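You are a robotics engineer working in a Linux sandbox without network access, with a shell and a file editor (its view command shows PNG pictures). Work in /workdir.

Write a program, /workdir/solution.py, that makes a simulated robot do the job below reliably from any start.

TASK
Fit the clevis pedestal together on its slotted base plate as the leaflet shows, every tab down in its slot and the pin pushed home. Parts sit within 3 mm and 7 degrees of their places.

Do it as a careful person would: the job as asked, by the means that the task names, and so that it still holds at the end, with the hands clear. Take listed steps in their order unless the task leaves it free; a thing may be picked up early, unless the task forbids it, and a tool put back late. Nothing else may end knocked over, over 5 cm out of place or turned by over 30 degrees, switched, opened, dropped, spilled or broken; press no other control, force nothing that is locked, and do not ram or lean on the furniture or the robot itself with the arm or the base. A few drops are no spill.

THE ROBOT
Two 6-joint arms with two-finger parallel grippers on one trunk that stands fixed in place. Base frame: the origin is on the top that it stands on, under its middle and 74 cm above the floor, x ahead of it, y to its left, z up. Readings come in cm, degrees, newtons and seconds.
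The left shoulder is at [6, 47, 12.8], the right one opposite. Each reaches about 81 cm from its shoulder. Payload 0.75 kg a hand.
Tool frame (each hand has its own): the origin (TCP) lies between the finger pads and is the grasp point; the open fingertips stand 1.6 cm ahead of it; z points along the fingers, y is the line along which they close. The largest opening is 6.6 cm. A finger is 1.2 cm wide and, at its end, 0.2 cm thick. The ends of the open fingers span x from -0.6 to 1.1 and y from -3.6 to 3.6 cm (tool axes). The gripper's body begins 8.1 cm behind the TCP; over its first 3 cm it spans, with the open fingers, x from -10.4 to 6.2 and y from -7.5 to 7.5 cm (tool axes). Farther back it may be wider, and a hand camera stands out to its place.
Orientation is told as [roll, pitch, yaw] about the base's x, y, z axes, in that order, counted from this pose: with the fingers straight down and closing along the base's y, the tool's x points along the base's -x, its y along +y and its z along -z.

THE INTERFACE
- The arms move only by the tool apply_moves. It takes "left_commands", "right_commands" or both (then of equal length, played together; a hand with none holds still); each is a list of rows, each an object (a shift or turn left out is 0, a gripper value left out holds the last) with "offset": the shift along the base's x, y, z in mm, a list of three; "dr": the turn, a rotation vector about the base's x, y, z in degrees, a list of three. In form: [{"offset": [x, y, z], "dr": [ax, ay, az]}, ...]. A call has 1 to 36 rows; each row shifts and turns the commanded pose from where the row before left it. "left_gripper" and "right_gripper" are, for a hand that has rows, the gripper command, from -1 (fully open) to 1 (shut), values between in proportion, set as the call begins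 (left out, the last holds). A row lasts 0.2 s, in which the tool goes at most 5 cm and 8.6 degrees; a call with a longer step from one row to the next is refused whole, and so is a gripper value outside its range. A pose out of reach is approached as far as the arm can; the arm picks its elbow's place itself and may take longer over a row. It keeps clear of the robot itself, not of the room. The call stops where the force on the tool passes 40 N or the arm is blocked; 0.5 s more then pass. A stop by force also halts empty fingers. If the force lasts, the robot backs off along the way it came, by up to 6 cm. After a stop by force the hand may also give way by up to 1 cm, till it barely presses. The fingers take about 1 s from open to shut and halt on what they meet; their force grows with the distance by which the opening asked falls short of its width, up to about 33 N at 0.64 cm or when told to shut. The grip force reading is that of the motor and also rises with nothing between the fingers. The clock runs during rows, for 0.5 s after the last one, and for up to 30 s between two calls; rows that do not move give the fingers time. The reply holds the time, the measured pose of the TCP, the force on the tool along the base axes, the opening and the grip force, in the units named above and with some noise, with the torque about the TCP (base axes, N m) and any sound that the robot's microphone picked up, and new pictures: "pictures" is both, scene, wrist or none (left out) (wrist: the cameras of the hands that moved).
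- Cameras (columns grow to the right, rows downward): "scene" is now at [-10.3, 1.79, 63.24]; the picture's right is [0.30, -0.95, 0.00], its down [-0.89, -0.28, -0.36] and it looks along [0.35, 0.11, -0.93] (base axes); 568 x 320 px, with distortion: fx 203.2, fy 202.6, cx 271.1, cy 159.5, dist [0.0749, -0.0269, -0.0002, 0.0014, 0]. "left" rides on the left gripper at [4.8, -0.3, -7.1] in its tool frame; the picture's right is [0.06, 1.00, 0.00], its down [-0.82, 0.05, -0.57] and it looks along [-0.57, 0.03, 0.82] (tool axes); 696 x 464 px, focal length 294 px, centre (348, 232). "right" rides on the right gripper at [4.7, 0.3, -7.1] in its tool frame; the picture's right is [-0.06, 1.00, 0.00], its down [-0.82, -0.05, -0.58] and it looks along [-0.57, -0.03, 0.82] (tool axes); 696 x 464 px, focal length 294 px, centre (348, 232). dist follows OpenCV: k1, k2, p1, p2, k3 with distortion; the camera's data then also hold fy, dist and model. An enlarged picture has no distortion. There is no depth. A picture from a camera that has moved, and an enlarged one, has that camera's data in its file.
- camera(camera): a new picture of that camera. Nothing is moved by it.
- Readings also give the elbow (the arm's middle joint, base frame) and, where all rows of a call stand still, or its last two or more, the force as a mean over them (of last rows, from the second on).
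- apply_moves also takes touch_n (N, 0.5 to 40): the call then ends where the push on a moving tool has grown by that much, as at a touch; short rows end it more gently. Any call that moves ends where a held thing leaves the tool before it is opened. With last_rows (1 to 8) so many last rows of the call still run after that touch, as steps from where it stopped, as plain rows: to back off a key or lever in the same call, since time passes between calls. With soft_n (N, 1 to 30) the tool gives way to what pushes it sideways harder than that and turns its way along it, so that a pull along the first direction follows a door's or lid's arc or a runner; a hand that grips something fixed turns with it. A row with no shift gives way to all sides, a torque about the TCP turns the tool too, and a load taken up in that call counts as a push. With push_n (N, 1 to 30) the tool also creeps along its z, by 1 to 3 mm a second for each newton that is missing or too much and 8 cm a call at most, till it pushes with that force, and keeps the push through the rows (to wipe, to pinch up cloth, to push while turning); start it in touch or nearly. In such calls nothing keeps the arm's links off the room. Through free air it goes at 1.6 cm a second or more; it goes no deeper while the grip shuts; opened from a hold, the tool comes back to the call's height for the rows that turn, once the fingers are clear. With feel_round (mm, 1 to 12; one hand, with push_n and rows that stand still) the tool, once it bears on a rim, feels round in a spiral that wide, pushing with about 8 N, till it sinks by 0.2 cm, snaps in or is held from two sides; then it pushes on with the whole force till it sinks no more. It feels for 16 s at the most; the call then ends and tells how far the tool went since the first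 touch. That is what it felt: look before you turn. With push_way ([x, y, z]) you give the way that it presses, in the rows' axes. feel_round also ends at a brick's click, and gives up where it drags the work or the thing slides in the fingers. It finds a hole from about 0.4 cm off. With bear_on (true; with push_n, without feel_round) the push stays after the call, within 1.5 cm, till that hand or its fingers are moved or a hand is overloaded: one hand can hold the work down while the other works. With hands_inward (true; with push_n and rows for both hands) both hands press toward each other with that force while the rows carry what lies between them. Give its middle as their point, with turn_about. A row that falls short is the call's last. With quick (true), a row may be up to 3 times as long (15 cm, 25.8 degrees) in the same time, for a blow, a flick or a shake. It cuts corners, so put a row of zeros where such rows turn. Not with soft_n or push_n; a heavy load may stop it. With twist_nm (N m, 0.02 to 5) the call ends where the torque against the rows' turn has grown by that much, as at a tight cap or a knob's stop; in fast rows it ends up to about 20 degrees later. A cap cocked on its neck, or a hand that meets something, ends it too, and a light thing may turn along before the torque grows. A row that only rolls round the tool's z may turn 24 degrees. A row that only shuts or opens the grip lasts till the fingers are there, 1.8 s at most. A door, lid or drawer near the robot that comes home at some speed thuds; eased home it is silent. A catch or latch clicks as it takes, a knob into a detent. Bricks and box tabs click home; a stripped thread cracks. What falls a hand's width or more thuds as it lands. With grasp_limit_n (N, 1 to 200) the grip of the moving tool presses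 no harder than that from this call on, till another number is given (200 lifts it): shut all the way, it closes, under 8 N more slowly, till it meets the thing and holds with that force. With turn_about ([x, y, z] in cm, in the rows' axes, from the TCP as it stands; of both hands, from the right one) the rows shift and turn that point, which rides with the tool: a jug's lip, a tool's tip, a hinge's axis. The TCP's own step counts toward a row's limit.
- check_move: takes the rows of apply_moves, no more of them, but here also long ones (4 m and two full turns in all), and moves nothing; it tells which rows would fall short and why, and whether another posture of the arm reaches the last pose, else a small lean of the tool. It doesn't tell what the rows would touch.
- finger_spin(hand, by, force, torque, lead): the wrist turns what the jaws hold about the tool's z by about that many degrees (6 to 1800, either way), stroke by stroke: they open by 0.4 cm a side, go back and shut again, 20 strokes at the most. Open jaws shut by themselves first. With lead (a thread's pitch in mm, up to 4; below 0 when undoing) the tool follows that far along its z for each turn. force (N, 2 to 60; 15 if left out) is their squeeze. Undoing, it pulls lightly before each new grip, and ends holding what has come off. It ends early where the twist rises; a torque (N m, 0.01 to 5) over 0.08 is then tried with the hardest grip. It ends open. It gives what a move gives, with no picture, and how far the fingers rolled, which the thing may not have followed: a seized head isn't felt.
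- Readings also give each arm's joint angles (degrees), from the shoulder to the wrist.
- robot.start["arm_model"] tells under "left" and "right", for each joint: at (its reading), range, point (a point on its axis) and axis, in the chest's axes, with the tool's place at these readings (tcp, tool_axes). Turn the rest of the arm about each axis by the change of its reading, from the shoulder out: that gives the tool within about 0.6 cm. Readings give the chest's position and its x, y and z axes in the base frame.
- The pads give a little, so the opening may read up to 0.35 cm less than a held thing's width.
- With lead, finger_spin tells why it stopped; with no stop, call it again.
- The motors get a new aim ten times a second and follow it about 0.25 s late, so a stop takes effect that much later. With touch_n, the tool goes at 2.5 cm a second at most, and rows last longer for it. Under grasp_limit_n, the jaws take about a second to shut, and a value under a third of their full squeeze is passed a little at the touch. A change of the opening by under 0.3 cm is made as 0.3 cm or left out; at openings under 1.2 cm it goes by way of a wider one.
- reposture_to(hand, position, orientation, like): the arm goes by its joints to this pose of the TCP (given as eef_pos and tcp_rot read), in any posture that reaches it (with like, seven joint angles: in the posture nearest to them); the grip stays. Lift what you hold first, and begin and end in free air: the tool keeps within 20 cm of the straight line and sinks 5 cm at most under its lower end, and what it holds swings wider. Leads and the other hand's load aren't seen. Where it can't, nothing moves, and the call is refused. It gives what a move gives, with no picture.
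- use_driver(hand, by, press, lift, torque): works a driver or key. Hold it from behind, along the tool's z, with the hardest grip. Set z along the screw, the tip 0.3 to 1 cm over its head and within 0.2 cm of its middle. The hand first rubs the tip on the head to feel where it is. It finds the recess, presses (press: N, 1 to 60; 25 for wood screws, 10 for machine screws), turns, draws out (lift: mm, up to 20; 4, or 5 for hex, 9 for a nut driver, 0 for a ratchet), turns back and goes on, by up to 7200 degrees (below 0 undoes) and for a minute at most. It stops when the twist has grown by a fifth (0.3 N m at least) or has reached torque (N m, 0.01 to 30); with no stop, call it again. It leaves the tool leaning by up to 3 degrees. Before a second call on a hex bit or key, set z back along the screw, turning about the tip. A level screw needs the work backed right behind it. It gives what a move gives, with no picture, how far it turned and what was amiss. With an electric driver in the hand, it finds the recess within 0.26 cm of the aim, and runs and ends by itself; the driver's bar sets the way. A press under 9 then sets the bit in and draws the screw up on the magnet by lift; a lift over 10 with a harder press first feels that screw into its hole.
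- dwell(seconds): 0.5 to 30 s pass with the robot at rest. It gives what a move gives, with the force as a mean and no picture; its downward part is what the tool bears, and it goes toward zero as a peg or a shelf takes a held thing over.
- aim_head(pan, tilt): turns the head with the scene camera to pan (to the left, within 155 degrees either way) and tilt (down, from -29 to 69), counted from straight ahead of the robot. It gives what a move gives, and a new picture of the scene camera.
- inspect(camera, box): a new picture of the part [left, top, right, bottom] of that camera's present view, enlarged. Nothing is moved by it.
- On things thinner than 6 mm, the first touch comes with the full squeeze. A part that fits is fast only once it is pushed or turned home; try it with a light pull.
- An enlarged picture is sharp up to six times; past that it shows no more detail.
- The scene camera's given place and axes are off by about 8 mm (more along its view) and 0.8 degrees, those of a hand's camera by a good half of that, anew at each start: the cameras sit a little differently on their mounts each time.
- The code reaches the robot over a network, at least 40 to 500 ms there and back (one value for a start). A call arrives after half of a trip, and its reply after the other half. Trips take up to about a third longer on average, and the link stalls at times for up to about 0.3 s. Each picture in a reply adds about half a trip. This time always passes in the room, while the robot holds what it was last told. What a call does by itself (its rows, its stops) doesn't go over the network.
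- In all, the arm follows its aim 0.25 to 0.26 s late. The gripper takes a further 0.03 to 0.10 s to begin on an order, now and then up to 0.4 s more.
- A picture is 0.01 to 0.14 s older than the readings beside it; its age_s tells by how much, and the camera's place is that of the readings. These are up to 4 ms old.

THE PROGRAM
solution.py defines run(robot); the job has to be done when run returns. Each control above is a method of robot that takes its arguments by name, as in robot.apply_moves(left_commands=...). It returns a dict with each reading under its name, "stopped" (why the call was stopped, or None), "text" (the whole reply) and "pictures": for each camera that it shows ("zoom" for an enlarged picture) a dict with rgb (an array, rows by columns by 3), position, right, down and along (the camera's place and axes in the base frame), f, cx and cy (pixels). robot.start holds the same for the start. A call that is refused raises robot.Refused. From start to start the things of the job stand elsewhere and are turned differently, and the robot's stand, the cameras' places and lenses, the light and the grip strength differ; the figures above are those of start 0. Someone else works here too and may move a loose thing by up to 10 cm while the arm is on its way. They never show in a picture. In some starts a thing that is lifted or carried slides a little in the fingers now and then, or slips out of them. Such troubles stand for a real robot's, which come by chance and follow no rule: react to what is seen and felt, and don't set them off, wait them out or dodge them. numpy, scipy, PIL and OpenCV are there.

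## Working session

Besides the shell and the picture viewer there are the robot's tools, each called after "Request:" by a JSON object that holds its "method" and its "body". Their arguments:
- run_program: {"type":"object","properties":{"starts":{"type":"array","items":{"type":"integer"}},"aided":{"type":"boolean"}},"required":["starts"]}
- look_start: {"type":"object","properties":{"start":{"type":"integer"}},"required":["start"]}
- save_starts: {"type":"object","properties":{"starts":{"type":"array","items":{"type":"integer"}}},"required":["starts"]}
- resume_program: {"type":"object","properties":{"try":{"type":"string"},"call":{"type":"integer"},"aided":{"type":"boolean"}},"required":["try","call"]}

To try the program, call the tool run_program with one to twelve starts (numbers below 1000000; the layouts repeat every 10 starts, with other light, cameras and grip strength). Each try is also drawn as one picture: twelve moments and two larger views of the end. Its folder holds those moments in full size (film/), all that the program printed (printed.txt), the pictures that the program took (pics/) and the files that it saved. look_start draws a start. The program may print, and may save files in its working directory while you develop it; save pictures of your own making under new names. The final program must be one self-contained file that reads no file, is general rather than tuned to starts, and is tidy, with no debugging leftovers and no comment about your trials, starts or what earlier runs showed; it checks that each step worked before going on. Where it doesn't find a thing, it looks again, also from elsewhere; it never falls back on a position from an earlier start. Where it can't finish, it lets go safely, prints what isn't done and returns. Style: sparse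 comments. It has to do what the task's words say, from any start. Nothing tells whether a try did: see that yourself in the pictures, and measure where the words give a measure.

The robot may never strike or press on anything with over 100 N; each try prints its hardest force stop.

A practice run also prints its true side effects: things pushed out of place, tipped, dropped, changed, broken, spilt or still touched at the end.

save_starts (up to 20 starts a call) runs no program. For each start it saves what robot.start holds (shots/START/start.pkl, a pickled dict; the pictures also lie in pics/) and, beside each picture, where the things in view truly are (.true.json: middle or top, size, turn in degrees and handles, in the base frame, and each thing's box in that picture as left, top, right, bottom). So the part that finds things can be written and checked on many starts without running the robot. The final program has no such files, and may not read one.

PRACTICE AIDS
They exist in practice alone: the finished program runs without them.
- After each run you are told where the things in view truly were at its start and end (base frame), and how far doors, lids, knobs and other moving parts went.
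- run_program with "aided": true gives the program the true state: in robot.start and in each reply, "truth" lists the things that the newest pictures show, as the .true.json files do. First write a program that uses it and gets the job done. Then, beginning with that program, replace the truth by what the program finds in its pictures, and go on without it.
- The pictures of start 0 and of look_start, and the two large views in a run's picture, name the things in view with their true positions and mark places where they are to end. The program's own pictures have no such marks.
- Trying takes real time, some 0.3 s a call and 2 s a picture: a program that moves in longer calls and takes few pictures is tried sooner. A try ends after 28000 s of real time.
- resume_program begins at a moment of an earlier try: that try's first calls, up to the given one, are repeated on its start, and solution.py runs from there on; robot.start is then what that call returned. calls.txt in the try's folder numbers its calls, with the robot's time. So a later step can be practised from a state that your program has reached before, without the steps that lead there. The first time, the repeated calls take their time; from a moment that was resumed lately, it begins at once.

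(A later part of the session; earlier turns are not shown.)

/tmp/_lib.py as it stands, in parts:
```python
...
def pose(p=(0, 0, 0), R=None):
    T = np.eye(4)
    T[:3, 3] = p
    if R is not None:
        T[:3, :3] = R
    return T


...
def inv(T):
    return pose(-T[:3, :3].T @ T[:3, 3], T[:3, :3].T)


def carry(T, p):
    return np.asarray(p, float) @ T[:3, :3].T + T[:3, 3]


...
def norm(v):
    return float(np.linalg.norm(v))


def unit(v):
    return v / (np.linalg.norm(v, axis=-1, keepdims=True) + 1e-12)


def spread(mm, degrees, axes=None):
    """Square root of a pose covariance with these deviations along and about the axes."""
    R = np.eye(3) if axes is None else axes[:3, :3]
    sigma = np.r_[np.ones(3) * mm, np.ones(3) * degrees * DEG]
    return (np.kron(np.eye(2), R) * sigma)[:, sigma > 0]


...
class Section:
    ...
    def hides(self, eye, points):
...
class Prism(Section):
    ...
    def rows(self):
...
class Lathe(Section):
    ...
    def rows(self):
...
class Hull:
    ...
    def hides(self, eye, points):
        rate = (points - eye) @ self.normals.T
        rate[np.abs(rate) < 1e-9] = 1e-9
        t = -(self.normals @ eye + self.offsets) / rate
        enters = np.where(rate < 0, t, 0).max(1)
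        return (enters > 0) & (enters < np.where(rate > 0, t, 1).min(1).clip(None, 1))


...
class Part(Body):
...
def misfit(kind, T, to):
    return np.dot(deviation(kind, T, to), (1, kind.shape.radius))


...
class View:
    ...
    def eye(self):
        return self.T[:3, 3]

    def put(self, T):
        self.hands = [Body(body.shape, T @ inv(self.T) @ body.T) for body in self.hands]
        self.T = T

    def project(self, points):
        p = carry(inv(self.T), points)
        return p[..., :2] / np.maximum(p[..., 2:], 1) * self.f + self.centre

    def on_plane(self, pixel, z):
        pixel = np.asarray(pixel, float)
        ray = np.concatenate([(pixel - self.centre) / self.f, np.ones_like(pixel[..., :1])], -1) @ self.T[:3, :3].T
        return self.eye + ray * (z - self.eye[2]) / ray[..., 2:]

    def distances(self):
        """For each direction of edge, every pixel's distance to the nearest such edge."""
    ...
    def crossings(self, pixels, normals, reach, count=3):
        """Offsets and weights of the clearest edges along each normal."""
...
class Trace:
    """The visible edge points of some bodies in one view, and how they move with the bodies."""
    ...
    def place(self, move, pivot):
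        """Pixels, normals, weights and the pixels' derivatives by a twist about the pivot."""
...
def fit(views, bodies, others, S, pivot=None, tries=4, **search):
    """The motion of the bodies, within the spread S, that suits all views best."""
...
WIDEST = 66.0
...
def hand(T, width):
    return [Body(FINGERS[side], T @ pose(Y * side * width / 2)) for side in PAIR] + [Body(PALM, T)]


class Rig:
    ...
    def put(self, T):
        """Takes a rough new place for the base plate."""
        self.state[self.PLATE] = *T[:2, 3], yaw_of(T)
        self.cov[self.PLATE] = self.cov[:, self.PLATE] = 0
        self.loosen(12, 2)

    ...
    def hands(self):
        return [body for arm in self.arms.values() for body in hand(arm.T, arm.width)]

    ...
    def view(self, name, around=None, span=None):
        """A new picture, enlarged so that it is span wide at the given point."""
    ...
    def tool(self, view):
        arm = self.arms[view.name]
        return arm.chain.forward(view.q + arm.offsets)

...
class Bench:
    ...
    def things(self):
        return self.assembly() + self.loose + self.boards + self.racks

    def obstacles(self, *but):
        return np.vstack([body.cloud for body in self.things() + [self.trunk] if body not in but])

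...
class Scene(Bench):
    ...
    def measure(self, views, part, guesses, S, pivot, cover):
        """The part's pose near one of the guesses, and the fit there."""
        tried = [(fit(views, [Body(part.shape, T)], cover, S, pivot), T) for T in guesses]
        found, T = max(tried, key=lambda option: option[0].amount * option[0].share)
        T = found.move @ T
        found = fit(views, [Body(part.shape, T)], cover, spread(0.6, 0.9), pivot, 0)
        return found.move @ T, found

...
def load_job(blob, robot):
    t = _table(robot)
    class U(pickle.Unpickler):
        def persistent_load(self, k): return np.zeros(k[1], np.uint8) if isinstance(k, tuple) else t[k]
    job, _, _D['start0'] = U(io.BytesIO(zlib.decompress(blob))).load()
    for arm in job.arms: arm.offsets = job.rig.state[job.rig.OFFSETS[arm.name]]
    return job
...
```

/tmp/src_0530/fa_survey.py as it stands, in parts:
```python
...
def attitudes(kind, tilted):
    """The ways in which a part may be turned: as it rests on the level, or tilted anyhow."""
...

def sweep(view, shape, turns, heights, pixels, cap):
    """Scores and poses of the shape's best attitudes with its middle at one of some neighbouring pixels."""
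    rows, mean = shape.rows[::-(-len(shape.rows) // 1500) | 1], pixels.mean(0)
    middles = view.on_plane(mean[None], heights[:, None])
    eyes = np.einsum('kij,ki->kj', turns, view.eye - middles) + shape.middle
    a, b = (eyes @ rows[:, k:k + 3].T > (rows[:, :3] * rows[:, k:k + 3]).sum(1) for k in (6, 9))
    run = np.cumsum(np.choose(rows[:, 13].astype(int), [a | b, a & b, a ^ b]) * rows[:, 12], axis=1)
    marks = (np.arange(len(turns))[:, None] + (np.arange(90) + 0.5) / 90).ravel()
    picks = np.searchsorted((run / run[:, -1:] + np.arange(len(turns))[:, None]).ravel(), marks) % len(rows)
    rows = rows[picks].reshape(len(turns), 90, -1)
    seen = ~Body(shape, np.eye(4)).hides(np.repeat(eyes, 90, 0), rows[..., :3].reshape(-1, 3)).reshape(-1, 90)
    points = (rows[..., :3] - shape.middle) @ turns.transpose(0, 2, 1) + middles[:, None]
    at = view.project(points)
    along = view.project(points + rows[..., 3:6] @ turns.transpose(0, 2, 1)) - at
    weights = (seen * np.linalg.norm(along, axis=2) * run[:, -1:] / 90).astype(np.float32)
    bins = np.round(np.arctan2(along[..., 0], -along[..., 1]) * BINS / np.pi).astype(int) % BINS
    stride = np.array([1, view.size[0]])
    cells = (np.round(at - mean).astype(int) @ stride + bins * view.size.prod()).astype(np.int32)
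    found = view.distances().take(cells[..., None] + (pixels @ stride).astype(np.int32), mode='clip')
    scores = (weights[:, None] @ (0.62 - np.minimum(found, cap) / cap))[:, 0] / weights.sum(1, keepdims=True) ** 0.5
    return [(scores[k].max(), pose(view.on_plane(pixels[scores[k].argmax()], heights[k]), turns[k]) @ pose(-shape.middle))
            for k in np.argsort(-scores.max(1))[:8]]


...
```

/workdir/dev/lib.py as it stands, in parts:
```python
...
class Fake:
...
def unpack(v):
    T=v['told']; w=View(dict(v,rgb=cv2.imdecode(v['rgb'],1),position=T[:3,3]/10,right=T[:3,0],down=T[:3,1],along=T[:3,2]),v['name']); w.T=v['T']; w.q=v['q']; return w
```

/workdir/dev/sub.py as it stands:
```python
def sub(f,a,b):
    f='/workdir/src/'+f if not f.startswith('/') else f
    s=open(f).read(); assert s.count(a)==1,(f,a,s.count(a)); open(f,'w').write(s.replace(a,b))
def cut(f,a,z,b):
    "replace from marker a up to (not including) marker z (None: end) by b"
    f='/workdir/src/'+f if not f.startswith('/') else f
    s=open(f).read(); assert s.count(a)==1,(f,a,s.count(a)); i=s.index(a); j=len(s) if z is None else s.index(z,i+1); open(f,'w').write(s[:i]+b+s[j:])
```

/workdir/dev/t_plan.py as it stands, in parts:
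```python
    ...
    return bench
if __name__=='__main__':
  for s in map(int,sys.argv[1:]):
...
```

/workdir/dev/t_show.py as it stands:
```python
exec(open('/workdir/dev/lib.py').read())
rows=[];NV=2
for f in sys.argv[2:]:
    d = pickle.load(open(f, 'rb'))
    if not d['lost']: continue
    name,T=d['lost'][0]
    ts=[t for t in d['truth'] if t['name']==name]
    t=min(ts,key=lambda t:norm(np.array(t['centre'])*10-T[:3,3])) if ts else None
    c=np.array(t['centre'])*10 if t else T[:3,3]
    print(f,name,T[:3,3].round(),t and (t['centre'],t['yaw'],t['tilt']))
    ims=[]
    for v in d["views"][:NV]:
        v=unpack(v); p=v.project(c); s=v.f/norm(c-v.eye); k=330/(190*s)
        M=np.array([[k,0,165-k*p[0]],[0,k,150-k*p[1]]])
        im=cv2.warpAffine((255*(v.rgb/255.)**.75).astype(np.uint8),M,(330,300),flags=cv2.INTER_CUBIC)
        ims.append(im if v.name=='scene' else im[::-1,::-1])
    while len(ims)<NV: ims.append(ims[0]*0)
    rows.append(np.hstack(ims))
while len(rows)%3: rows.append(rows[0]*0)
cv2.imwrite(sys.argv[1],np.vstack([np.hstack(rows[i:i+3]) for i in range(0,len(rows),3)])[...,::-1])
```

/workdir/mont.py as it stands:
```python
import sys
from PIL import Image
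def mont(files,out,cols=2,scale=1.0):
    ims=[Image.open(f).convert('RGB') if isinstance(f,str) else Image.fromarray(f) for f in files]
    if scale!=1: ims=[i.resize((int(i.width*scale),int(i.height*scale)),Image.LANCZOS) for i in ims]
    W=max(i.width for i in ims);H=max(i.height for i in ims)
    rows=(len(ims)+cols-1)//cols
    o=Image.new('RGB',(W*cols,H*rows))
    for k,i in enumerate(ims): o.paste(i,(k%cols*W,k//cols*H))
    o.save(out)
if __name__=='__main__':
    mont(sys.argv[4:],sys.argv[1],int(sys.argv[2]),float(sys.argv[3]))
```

View /workdir/pics/forced1.png

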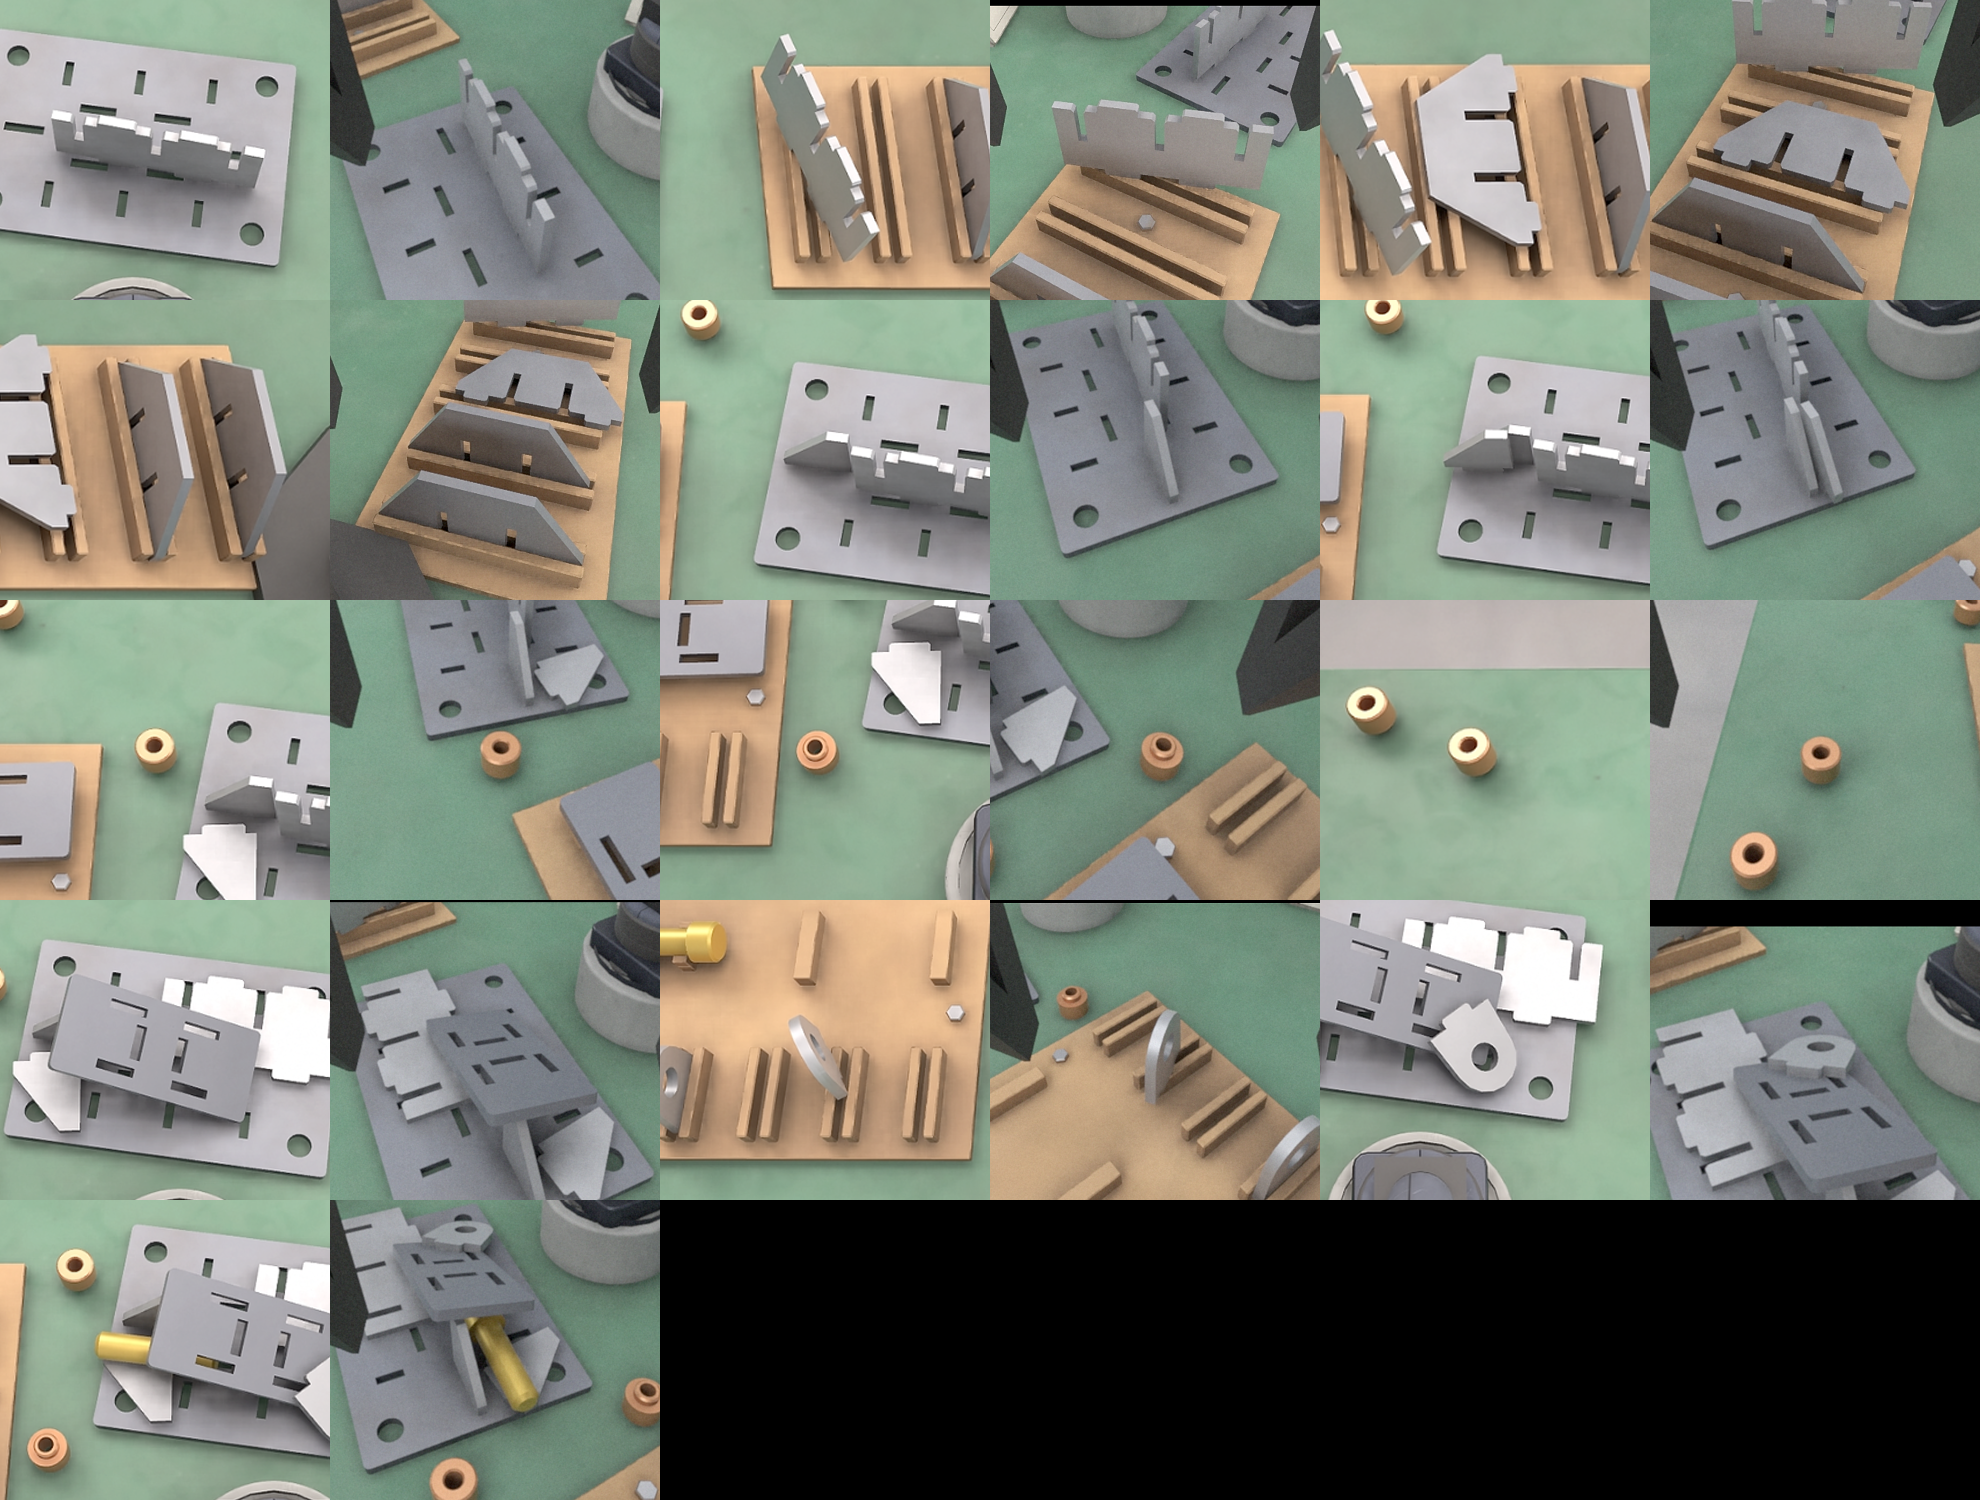

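View /workdir/pics/forced2.png

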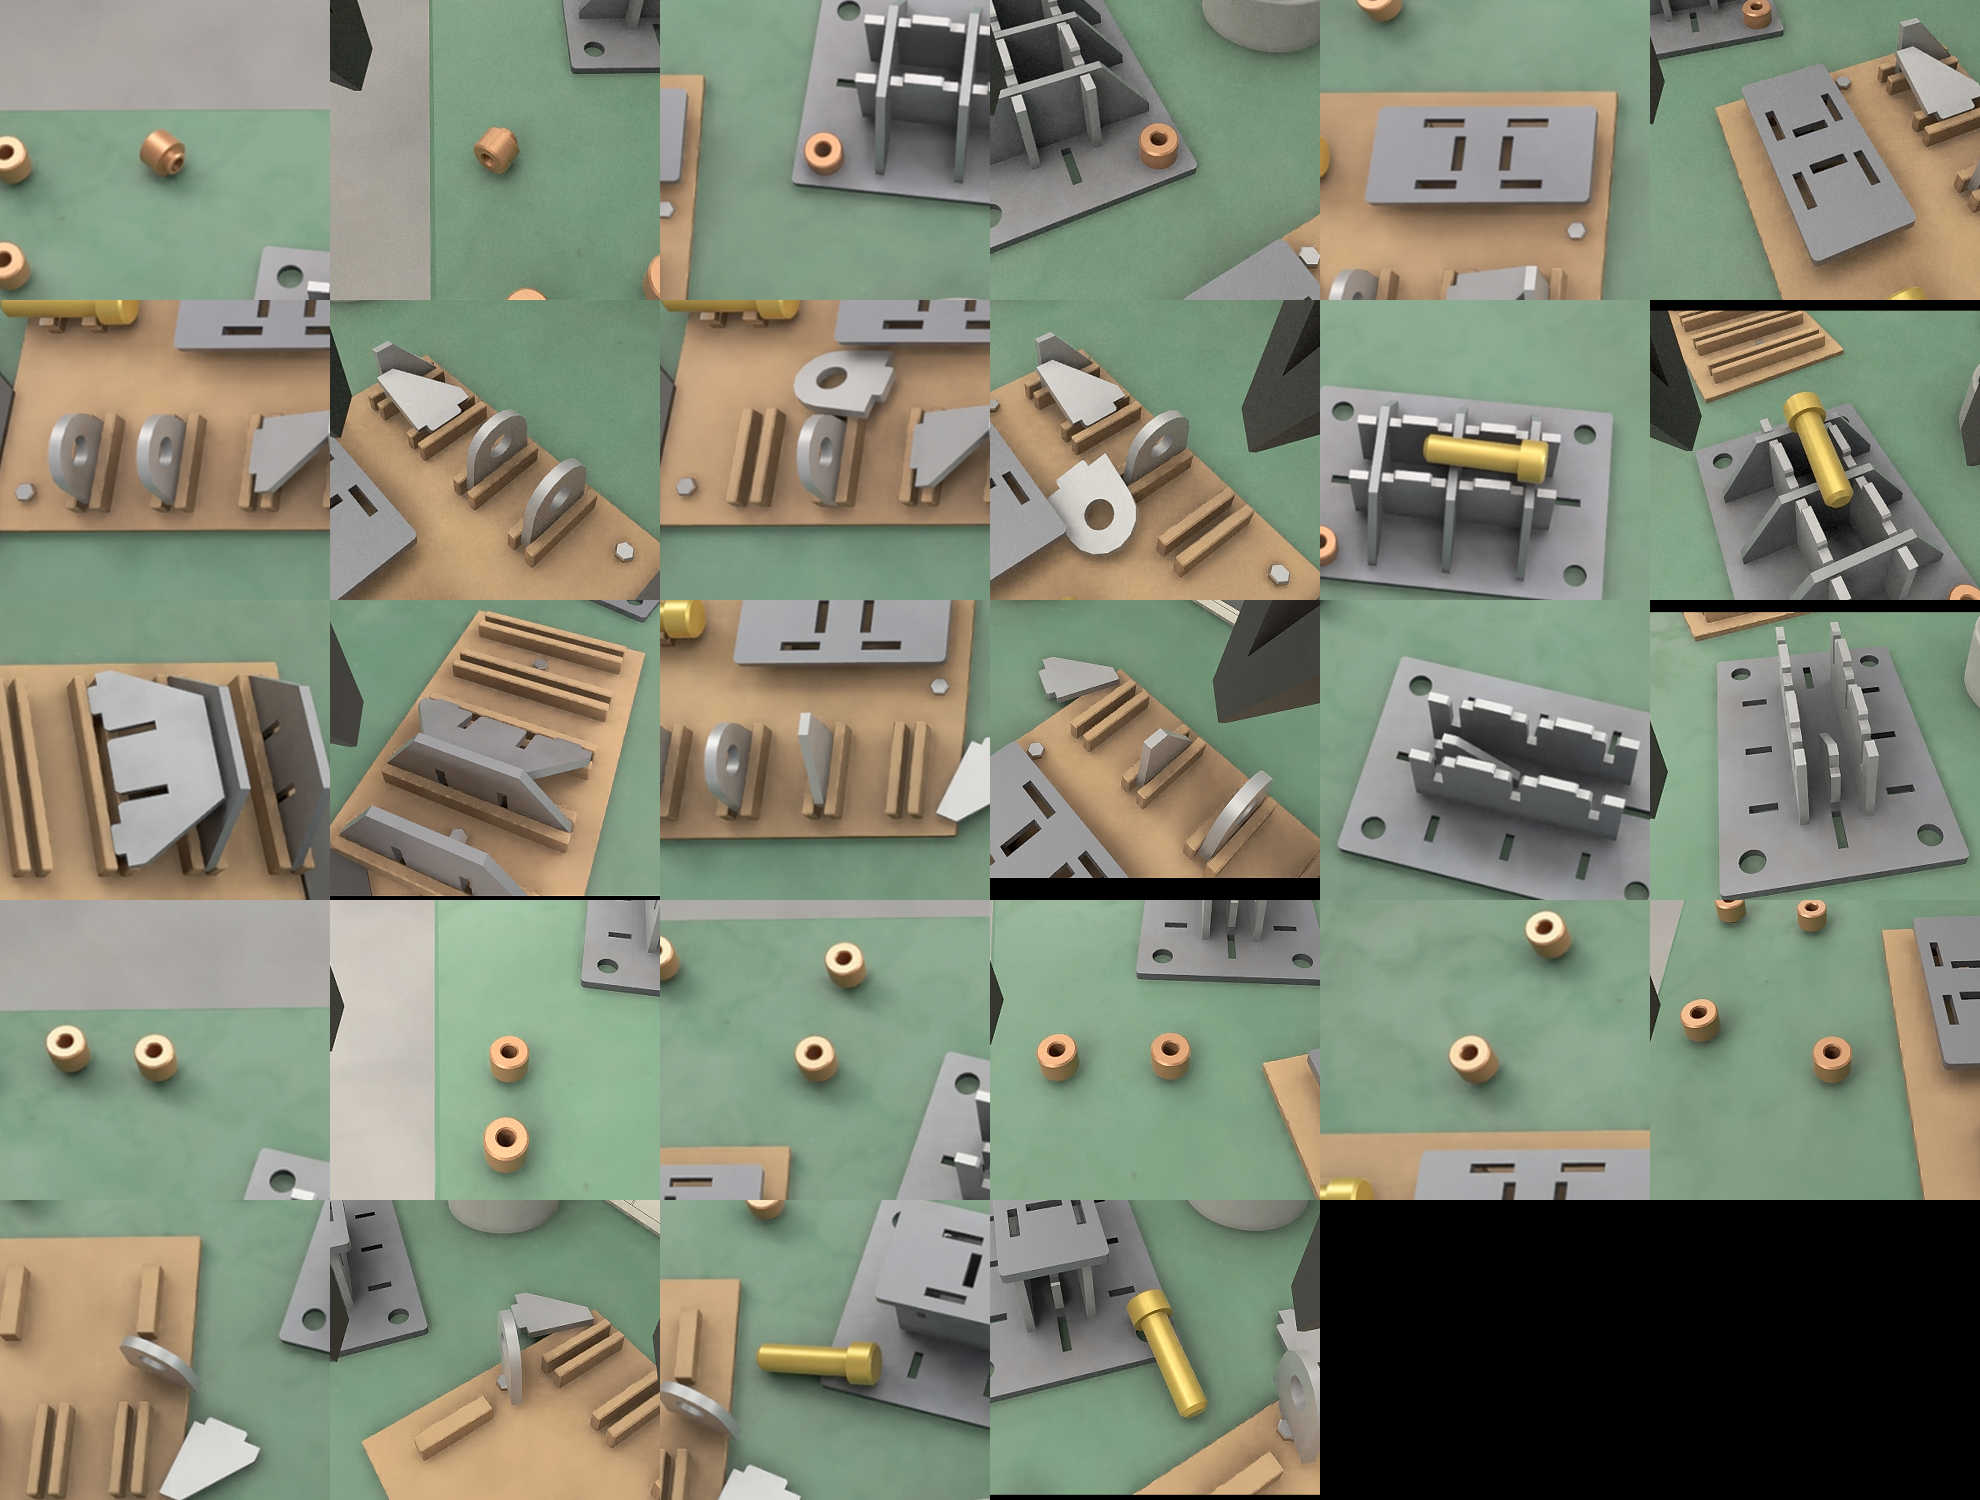

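```bash
cd /workdir
cp -r src /tmp/src_0635
cat > dev/t_hunt.py <<'EOF'
exec(open('/workdir/dev/lib.py').read())
class Clues:
    def __init__(self, view, known):
        self.view = view
        found = fit([view], known, [], spread(1.5, 0.3), known[0].at, 2)
        if found.amount > 60 and found.share>0.35: view.put(inv(found.move) @ view.T)
        self.info = (round(found.share,2), round(found.amount), (found.z).round(1))
        trace = Trace(view, known, [], 10 ** 5)
        pixels, normals, weights, _ = trace.place(np.eye(4), view.eye)
        offsets, strengths = view.crossings(pixels, normals, 3)
        near = strengths * np.exp(-0.5 * (offsets / 1.5) ** 2)
        match = near.max(1)
        self.points, self.gains = trace.points, weights * (0.45 - match)
        pixels = pixels + normals * offsets[np.arange(len(near)), near.argmax(1), None]
        mask = np.zeros(view.faint.shape, np.uint8)
        ends = (pixels[:, None] + normals[:, None, ::-1] * [[-2, 2], [2, -2]])[match > 0.3]
        cv2.polylines(mask, ends.round().astype(np.int32), False, 1, 3)
        view.faint = view.faint * np.where(mask, 1e3, 1).astype(np.float32); view._distances = None
def load(f):
    d = pickle.load(open(f, 'rb')); job = load_job(d['job'], Fake())
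    views = [unpack(v) for v in d['views']]
    for v in views[1:]:
        v.hands = hand(job.rig.tool(v), WIDEST)
    views[0].hands = job.rig.hands()
    return d, job, views
if __name__ == '__main__':
    ims=[]
    for f in sys.argv[1:]:
        d, job, views = load(f)
        name, T = d['lost'][0]
        for v in views[:3]:
            c = Clues(v, job.things()); print(c.info)
            im = (255*(v.rgb/255.)**.75).astype(np.uint8); im[v.distances().min(0) == 0] = (255, 0, 0)
            if v.name == 'scene':
                p = v.project(T[:3,3]*[1,1,0]).astype(int); im = cv2.getRectSubPix(im, (464, 464), tuple(map(float,p)))
            ims.append(im)
    cv2.imwrite('pics/t.png', np.vstack([np.hstack(ims[i:i+3]) for i in range(0,len(ims),3)])[..., ::-1])
EOF
python dev/t_hunt.py runs/028_start32/pan0152.pkl runs/028_start36/pan0217.pkl runs/028_start38/pan0518.pkl
```

```text
(np.float64(0.64), 261, array([ 0.1,  0. , -0.1,  0.1, -0.5,  0. ]))
(np.float64(0.51), 301, array([ 0. , -0.6, -0.2, -0.6,  0.1,  0.8]))
(np.float64(0.44), 261, array([-0.9,  0.5,  0.2,  0.8,  0.3,  0.4]))
(np.float64(0.61), 239, array([ 1.3,  0.1, -0. , -0. , -0.5, -1. ]))
(np.float64(0.53), 293, array([ 0.2, -0.2,  0.1, -0. , -0.3,  0.1]))
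(np.float64(0.53), 275, array([ 0.4,  0.2, -0.4,  0.6,  0.3,  0. ]))
(np.float64(0.68), 275, array([-0.1,  0.4, -0.1,  1.1,  0.1,  0.7]))
(np.float64(0.76), 329, array([ 0.7,  0.2,  0.1,  0.4, -0.1,  0.9]))
(np.float64(0.7), 341, array([ 0.3,  0.7, -0. ,  1.2, -0.3,  0.1]))
```

View /workdir/pics/t.png

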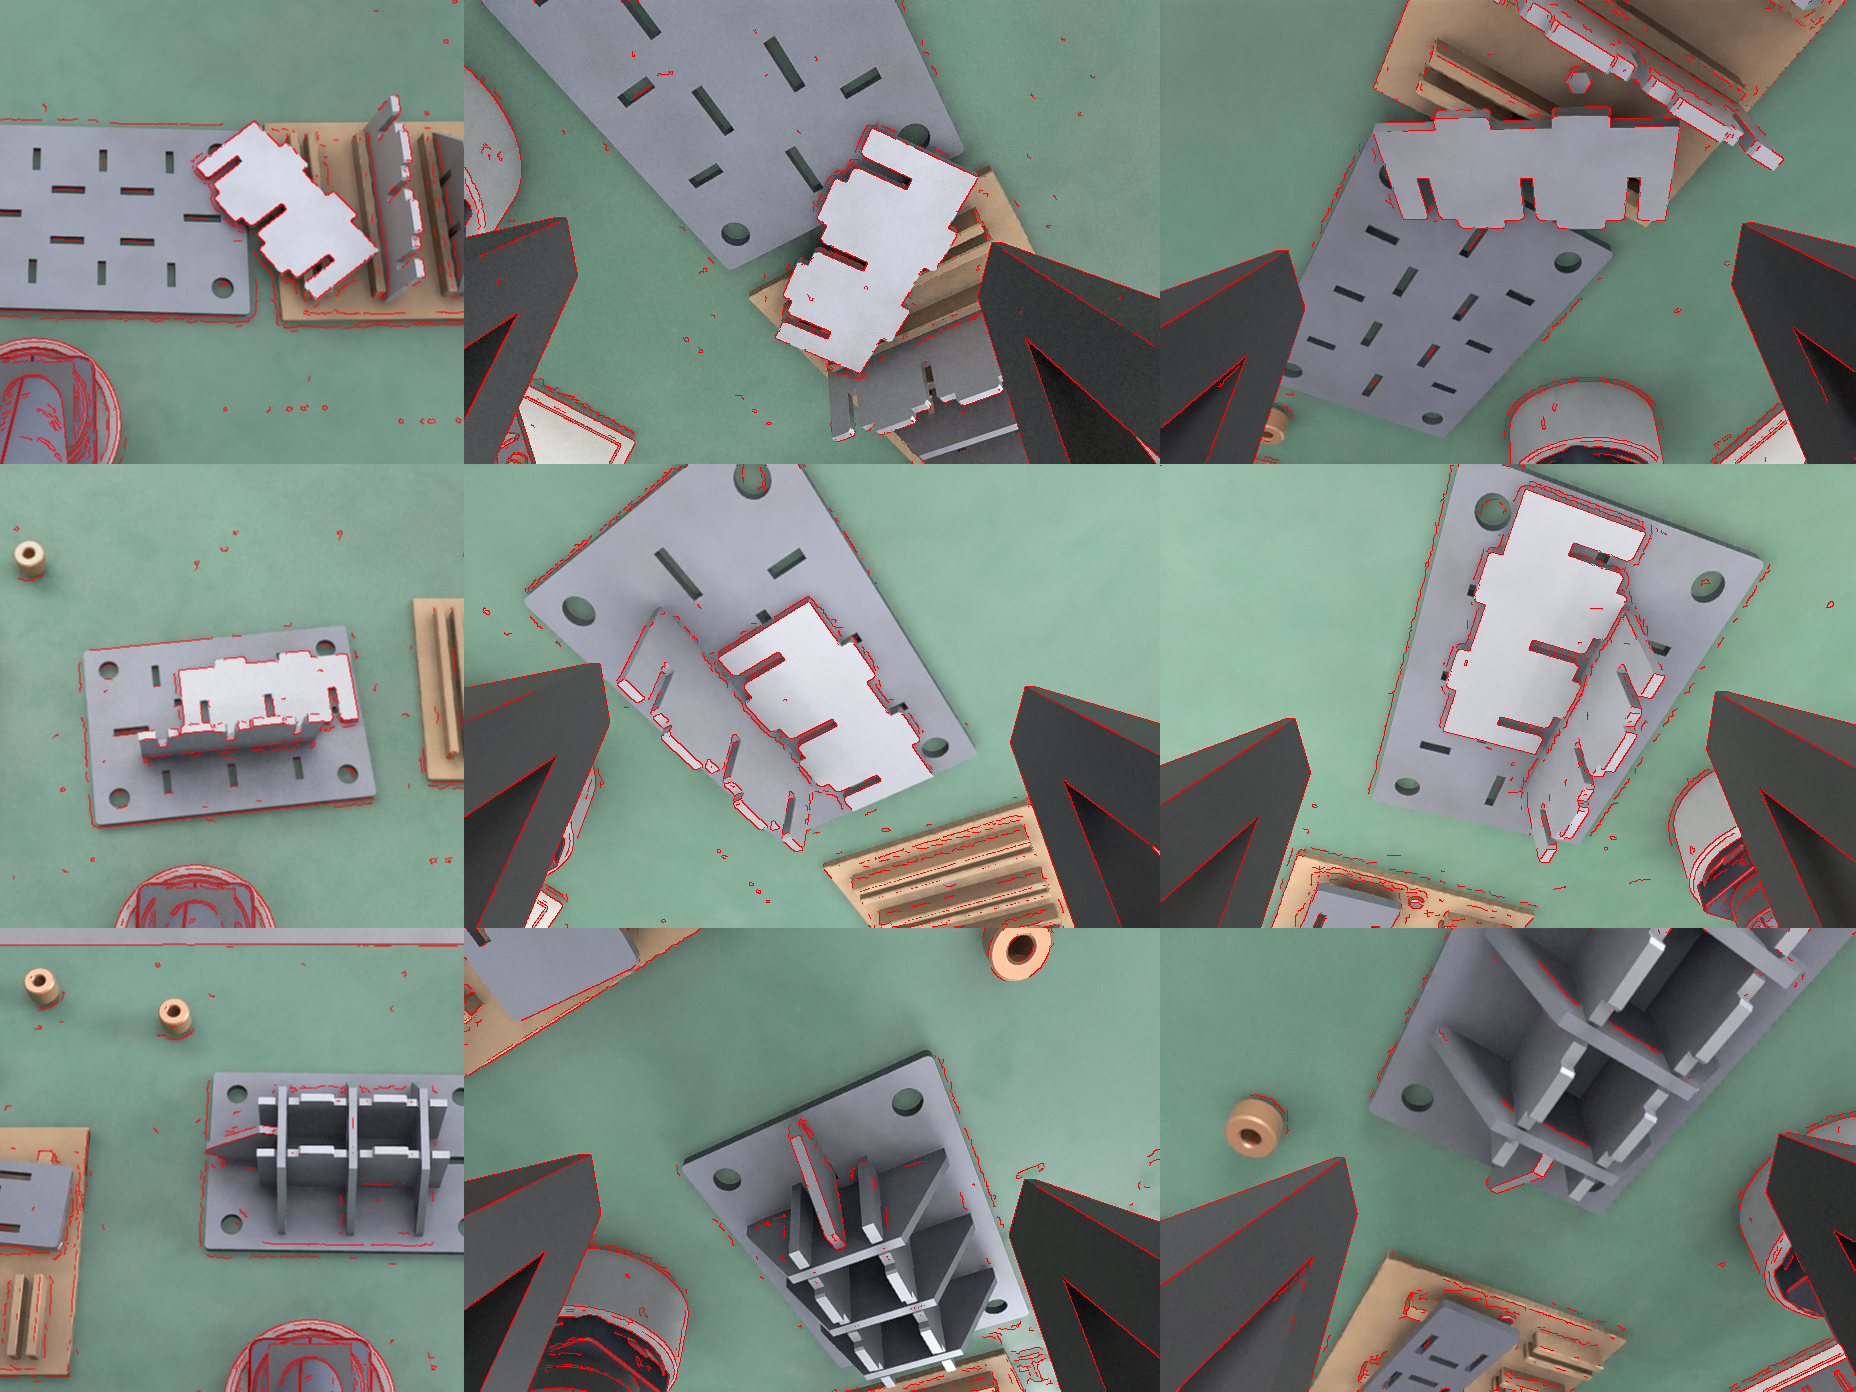

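```bash
cd /workdir && python - <<'EOF'
exec(open('/workdir/dev/sub.py').read())
f='src/fa_survey.py'
sub(f,'''def sweep(view, shape, turns, heights, pixels, cap):''','''def sweep(view, shape, turns, heights, pixels, cap, count=8):''')
sub(f,'''    found = view.distances().take(cells[..., None] + (pixels @ stride).astype(np.int32), mode='clip')
    scores = (weights[:, None] @ (0.62 - np.minimum(found, cap) / cap))[:, 0] / weights.sum(1, keepdims=True) ** 0.5
    return [(scores[k].max(), pose(view.on_plane(pixels[scores[k].argmax()], heights[k]), turns[k]) @ pose(-shape.middle))
            for k in np.argsort(-scores.max(1))[:8]]
''','''    gains, steps = 0.62 - np.minimum(view.distances(), cap) / np.float32(cap), (pixels @ stride).astype(np.int32)
    scores = np.array([w @ gains.take(c[:, None] + steps, mode='clip') / w.sum() ** 0.5 for w, c in zip(weights, cells)])
    places = view.on_plane(pixels[scores.argmax(1)], heights[:, None])
    return [(scores[k].max(), pose(places[k], turns[k]) @ pose(-shape.middle))
            for k in np.argsort(-scores.max(1))[:count]]


def distinct(kind, leads, count):
    """Parts in the best of these scored poses, no two alike."""
    parts = []
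    for _, T in sorted(leads, key=lambda lead: -lead[0]):
        if len(parts) < count and all(misfit(kind, T, part.T) > 7 for part in parts):
            parts.append(Part(kind, T))
    return parts
''')
EOF
cat > dev/t_hunt2.py <<'EOF'
__name__='x'; exec(open('/workdir/dev/t_hunt.py').read())
def leads(clue, kind, place, floor, count):
    view, turns = clue.view, attitudes(kind, True)
    heights = floor + kind.heights(turns, False)
    centre = np.r_[place[:2], heights.mean()]
    scale = view.f / carry(inv(view.T), centre)[2]
    step = 2.5 + kind.shape.radius / 25
    grid = np.array(list(product(np.arange(-90, 91, step), repeat=2)))
    pixels = (view.project(centre) + grid[np.linalg.norm(grid, axis=1) < 90] * scale).astype(int)
    pixels = pixels[((pixels > 0) & (pixels < view.size)).all(1)]
    return distinct(kind, sweep(view, kind.shape, turns, heights, pixels, 1.1 * step * scale, 10 * count), count)
def merit(clues, part, known, src):
    views = [c.view for c in clues]
    middle = carry(part.T, part.shape.middle)
    for mm, deep, degrees in ((3, 18, 7), (1.5, 3, 3), (0.7, 0, 1)):
        S = np.c_[spread(mm, degrees), np.r_[unit(middle - src.view.eye) * deep, 0, 0, 0]]
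        found = fit(views, [part], known, S, middle, int(mm > 1), crowd=300, rounds=4 if mm > 2 else 2)
        part.T = found.move @ part.T; middle = carry(part.T, part.shape.middle)
        if found.share < 0.15: break
    hid = sum(c.gains[part.hides(c.view.eye, c.points)].sum() for c in clues)
    return found.amount - 0.3 * found.extent + hid, found.share, found.amount, hid
def hunt(f, stale):
    d, job, views = load(f)
    name, T = d['lost'][0]; kind = KINDS[name]; place = carry(T, kind.shape.middle)
    job.loose = [p for p in job.loose if norm(p.T - T) > 1e-6] + stale
    known = job.things(); t0 = time.time()
    for v in views:
        found = fit([v], known, [], spread(1.5, 0.3), place, 2)
        if found.amount > 60 and found.share > 0.35: v.put(inv(found.move) @ v.T)
    for p in known[1:len(job.built) + len(job.loose)]:
        if norm((p.at - place)[:2]) < 130:
            T2, found = job.measure(views, p, [p.T], spread(1.5, (5, 5, 2)), p.at, [k for k in known if k is not p])
            if found.share > 0.45: p.T = T2
            elif p in stale: known.remove(p); stale.remove(p)
    clues = [Clues(v, known) for v in views]
    cloud = job.obstacles(); floor = np.mean(np.r_[0, cloud[np.linalg.norm((cloud - place)[:, :2], axis=1) < 50, 2]]) * 0.7
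    t1 = time.time()
    L = [(c, k, p) for c in clues for k, p in enumerate(leads(c, kind, place, floor, 12))]
    t2 = time.time()
    R = sorted([(merit(clues, p, known, c), clues.index(c), k, p) for c, k, p in L], key=lambda r: -r[0][0])
    best = R[0][3]; sh = kind.shape; c = carry(best.T, (sh.rows[:, :3].min(0) + sh.rows[:, :3].max(0)) / 2)
    err = min(norm(np.array(t['centre']) * 10 - c) for t in d['truth'] if t['name'] == name)
    same = [r for r in R if misfit(kind, r[3].T, best.T) < 3]; rival = [r for r in R if misfit(kind, r[3].T, best.T) > 8]
    print(f[9:], name, 'err %.1f' % err, 'best', np.array(R[0][0]), 'rival', np.array(rival[0][0]) if rival else '', 'hits', sorted((r[1], r[2]) for r in same)[:8], len(same), 't %.0f %.0f %.0f' % (t1 - t0, t2 - t1, time.time() - t2), flush=True)
    return best
stale = []; out = {}
for f in sys.argv[1:]:
    if not pickle.load(open(f, 'rb'))['lost']: stale = []; continue
    if 'start3' in f: stale = []
    stale.append(hunt(f, stale))
EOF
(OMP_NUM_THREADS=1 python dev/t_hunt2.py runs/028_start3[2368]/pan*.pkl > /tmp/h1.txt 2>&1 &) ; OMP_NUM_THREADS=1 timeout 560 python dev/t_hunt2.py runs/028_start17/pan*.pkl; cat /tmp/h1.txt
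```

```text
Traceback (most recent call last):
  File "<stdin>", line 3, in <module>
  File "<string>", line 3, in sub
FileNotFoundError: [Errno 2] No such file or directory: '/workdir/src/src/fa_survey.py'
Traceback (most recent call last):
  File "/workdir/dev/t_hunt2.py", line 50, in <module>
    stale.append(hunt(f, stale))
                 ~~~~^^^^^^^^^^
  File "/workdir/dev/t_hunt2.py", line 38, in hunt
    L = [(c, k, p) for c in clues for k, p in enumerate(leads(c, kind, place, floor, 12))]
                                                        ~~~~~^^^^^^^^^^^^^^^^^^^^^^^^^^^
  File "/workdir/dev/t_hunt2.py", line 11, in leads
    return distinct(kind, sweep(view, kind.shape, turns, heights, pixels, 1.1 * step * scale, 10 * count), count)
           ^^^^^^^^
NameError: name 'distinct' is not defined
```

```bash
cd /workdir && cat dev/sub.py && python - <<'EOF'
exec(open('/workdir/dev/sub.py').read())
f='fa_survey.py'
sub(f,'''def sweep(view, shape, turns, heights, pixels, cap):''','''def sweep(view, shape, turns, heights, pixels, cap, count=8):''')
sub(f,'''    found = view.distances().take(cells[..., None] + (pixels @ stride).astype(np.int32), mode='clip')
    scores = (weights[:, None] @ (0.62 - np.minimum(found, cap) / cap))[:, 0] / weights.sum(1, keepdims=True) ** 0.5
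    return [(scores[k].max(), pose(view.on_plane(pixels[scores[k].argmax()], heights[k]), turns[k]) @ pose(-shape.middle))
            for k in np.argsort(-scores.max(1))[:8]]
''','''    gains, steps = 0.62 - np.minimum(view.distances() / np.float32(cap), 1), (pixels @ stride).astype(np.int32)
    scores = np.array([w @ gains.take(c[:, None] + steps, mode='clip') / w.sum() ** 0.5 for w, c in zip(weights, cells)])
    places = view.on_plane(pixels[scores.argmax(1)], heights[:, None])
    return [(scores[k].max(), pose(places[k], turns[k]) @ pose(-shape.middle))
            for k in np.argsort(-scores.max(1))[:count]]


def distinct(kind, leads, count):
    """Parts in the best of these scored poses, no two alike."""
    parts = []
    for _, T in sorted(leads, key=lambda lead: -lead[0]):
        if len(parts) < count and all(misfit(kind, T, part.T) > 7 for part in parts):
            parts.append(Part(kind, T))
    return parts
''')
EOF
(OMP_NUM_THREADS=1 python dev/t_hunt2.py runs/028_start3[2368]/pan*.pkl runs/028_start14/pan*.pkl > /tmp/h1.txt 2>&1 &) ; OMP_NUM_THREADS=1 timeout 560 python dev/t_hunt2.py runs/028_start17/pan*.pkl; cat /tmp/h1.txt
```

```text
def sub(f,a,b):
    f='/workdir/src/'+f if not f.startswith('/') else f
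    s=open(f).read(); assert s.count(a)==1,(f,a,s.count(a)); open(f,'w').write(s.replace(a,b))
def cut(f,a,z,b):
    "replace from marker a up to (not including) marker z (None: end) by b"
    f='/workdir/src/'+f if not f.startswith('/') else f
    s=open(f).read(); assert s.count(a)==1,(f,a,s.count(a)); i=s.index(a); j=len(s) if z is None else s.index(z,i+1); open(f,'w').write(s[:i]+b+s[j:])
start17/pan0256.pkl cross web err 5.4 best [200.9    0.53 219.   105.23] rival [ 3.98  0.31 86.38  0.  ] hits [(0, 6)] 1 t 2 8 3
start17/pan0377.pkl end gusset err 6.9 best [109.07   0.77 161.91   9.91] rival [22.45  0.36 73.63  9.95] hits [(0, 0), (0, 1), (0, 3), (0, 4), (0, 5), (0, 6), (0, 7), (0, 8)] 18 t 1 13 2
start17/pan0457.pkl end gusset err 7.8 best [ 60.11   0.55 141.81  -4.74] rival [26.02  0.41 97.22  0.  ] hits [(1, 1), (1, 9)] 2 t 3 24 8
start17/pan0508.pkl threaded boss err 7.3 best [146.48   0.76 242.21   0.  ] rival [ 42.66   0.43 140.79   0.  ] hits [(0, 0), (0, 1), (0, 2), (0, 5), (0, 8), (0, 10), (1, 0), (1, 1)] 19 t 2 1 6
start17/pan0557.pkl threaded boss err 7.4 best [154.26   0.78 251.23   0.  ] rival [ 36.44   0.41 137.69   0.  ] hits [(0, 0), (0, 1), (0, 2), (0, 3), (0, 4), (0, 7), (0, 11), (1, 0)] 17 t 3 2 6
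start17/pan0606.pkl threaded boss err 7.1 best [156.7    0.79 253.43   0.  ] rival [ 40.38   0.42 139.13   0.  ] hits [(0, 0), (0, 1), (0, 2), (0, 3), (0, 4), (0, 8), (0, 9), (0, 11)] 20 t 3 2 5
start17/pan0702.pkl clevis lug err 6.4 best [ 86.83   0.71 143.24   4.53] rival [ 54.03   0.56 104.87   4.97] hits [(0, 1), (0, 2), (0, 4), (0, 5), (1, 1), (1, 4)] 6 t 1 7 3
start17/pan0775.pkl clevis pin err 6.6 best [225.96   0.66 330.47  45.22] rival [101.64   0.43 230.36  32.99] hits [(0, 0), (0, 1), (0, 3), (0, 4), (0, 5), (1, 0), (1, 1), (1, 4)] 18 t 4 2 9
start32/pan0152.pkl long web err 3.0 best [1000.86    0.66  990.68  458.44] rival [460.9    0.34 465.74 411.11] hits [(0, 0), (0, 1), (0, 3), (0, 4), (0, 6), (0, 11), (1, 0), (1, 1)] 17 t 2 18 17
start33/pan0147.pkl long web err 5.5 best [594.55   0.71 722.5  177.14] rival [ 84.69   0.27 229.29 114.32] hits [(0, 0), (0, 1), (0, 2), (0, 3), (0, 5), (0, 7), (0, 10), (1, 0)] 11 t 2 16 8
start36/pan0217.pkl long web err 4.9 best [481.16   0.68 607.58 141.27] rival [ 75.1    0.37 128.59  49.56] hits [(0, 4), (1, 2), (1, 9), (2, 0), (2, 1), (2, 2), (2, 9), (2, 10)] 8 t 1 12 9
start38/pan0518.pkl end gusset err 0.1 best [100.15   0.69 157.36  11.02] rival [ 70.17   0.58 126.17   9.4 ] hits [(1, 5)] 1 t 3 18 5
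```

```bash
cd /workdir && sed -i "s/    err = min(norm(np.array(t\['centre'\]) \* 10 - c)/    c = c + np.array([t for t in d['truth'] if 'base' in t['name']][0]['centre']) * 10 + 3 * Z - job.rig.base[:3, 3]\n    err = min(norm(np.array(t['centre']) * 10 - c)/" dev/t_hunt2.py && OMP_NUM_THREADS=1 timeout 560 python dev/t_hunt2.py runs/028_start13/pan*.pkl; cat /tmp/h1.txt | tail -n +5
```

```text
start13/pan0125.pkl long web err 0.6 best [408.8    0.64 640.79  69.9 ] rival [-35.37   0.26 203.69   0.  ] hits [(1, 5), (2, 0), (2, 3)] 3 t 2 17 11
start13/pan0168.pkl long web err 1.1 best [350.1    0.59 547.18  80.98] rival [207.16   0.47 374.66  73.64] hits [(1, 1), (1, 6), (1, 9), (2, 1), (2, 3), (2, 7), (2, 8), (2, 10)] 8 t 2 18 10
start13/pan0207.pkl cross web err 1.5 best [496.29   0.57 484.94 264.76] rival [ 21.81   0.16 109.42 119.88] hits [(0, 0), (0, 3), (0, 4), (0, 5), (0, 9), (0, 10), (1, 0), (1, 1)] 14 t 3 14 7
start13/pan0246.pkl cross web err 2.3 best [263.19   0.69 336.45  73.9 ] rival [-10.86   0.25 175.54  20.34] hits [(0, 5), (1, 2), (1, 4), (1, 5), (2, 1), (2, 6), (2, 8)] 7 t 2 11 6
start13/pan0329.pkl end gusset err 1.4 best [138.13   0.67 222.21  16.05] rival [ 73.45   0.49 148.05  16.43] hits [(1, 2), (1, 8)] 2 t 2 24 8
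start13/pan0386.pkl end gusset err 1.2 best [117.43   0.56 187.07  30.72] rival [ 44.92   0.37 110.31  23.71] hits [(2, 3)] 1 t 3 27 8
start13/pan0435.pkl threaded boss err 1.5 best [204.86   0.76 338.56   0.  ] rival [ 69.7    0.45 209.88   0.  ] hits [(0, 0), (0, 1), (0, 2), (0, 3), (0, 8), (0, 9), (0, 11), (1, 0)] 26 t 3 2 10
start13/pan0485.pkl threaded boss err 1.2 best [156.49   0.77 256.41   0.  ] rival [100.49   0.61 196.48   0.  ] hits [(0, 0), (0, 1), (0, 5), (0, 7), (1, 0), (1, 1), (1, 3), (1, 4)] 16 t 3 2 5
start13/pan0523.pkl threaded boss err 3.0 best [126.48   0.7  222.42   0.  ] rival [ 35.19   0.41 133.24   0.  ] hits [(0, 0), (0, 1), (0, 2), (0, 3), (0, 5), (0, 8), (0, 9), (1, 0)] 22 t 1 2 5
start13/pan0571.pkl top plate err 0.2 best [602.22   0.69 806.89 148.42] rival [154.33   0.33 367.53 120.61] hits [(0, 1), (0, 2), (0, 5), (0, 10), (1, 5), (2, 0), (2, 1), (2, 2)] 11 t 3 6 13
start13/pan0616.pkl clevis lug err 1.7 best [101.89   0.66 141.82  24.07] rival [ 69.8    0.56 114.02  16.88] hits [(0, 3), (0, 7), (1, 0), (1, 8), (1, 9)] 5 t 2 6 3
start13/pan0676.pkl clevis lug err 0.5 best [218.35   0.69 309.26  43.09] rival [ 38.44   0.37 107.54  17.12] hits [(0, 2), (0, 4), (0, 5), (0, 6), (0, 7), (0, 8), (0, 11), (2, 0)] 11 t 2 10 5
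start13/pan0731.pkl clevis pin err 1.3 best [ 99.09   0.57 175.54  15.66] rival [18.7   0.31 46.07 17.12] hits [(1, 4), (1, 8), (1, 9), (2, 2), (2, 3), (2, 6)] 6 t 3 2 5
start14/pan0403.pkl threaded boss err 3.9 best [167.67   0.73 283.92   0.  ] rival [ 76.06   0.5  191.3    0.  ] hits [(0, 0), (0, 8), (1, 0), (1, 2), (1, 7), (2, 0), (2, 5), (2, 6)] 12 t 2 1 10
start14/pan0456.pkl threaded boss err 3.4 best [203.57   0.68 296.99  37.69] rival [ 66.13   0.36 165.    38.05] hits [(0, 0), (0, 1), (0, 2), (0, 4), (0, 5), (0, 8), (0, 10), (1, 0)] 25 t 3 2 9
start14/pan0497.pkl top plate err 4.6 best [625.1    0.69 850.17 146.54] rival [128.47   0.32 360.51 110.01] hits [(0, 1), (0, 2), (0, 3), (0, 4), (0, 8), (0, 10), (1, 0), (1, 1)] 16 t 2 7 13
start14/pan0544.pkl clevis lug err 4.1 best [ 85.35   0.72 134.61   7.13] rival [13.65  0.29 45.04 14.79] hits [(1, 1), (1, 9)] 2 t 2 8 3
start14/pan0589.pkl clevis lug err 4.2 best [142.16   0.72 208.84  20.66] rival [35.09  0.49 71.12  7.56] hits [(0, 5), (0, 9), (1, 3), (1, 5), (1, 11)] 5 t 2 7 3
start14/pan0641.pkl clevis pin err 3.0 best [228.09   0.63 267.71  88.07] rival [39.3   0.27 81.81 49.22] hits [(0, 0), (0, 4), (1, 0), (1, 1), (1, 2), (1, 4), (1, 5), (1, 8)] 12 t 3 2 5
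```

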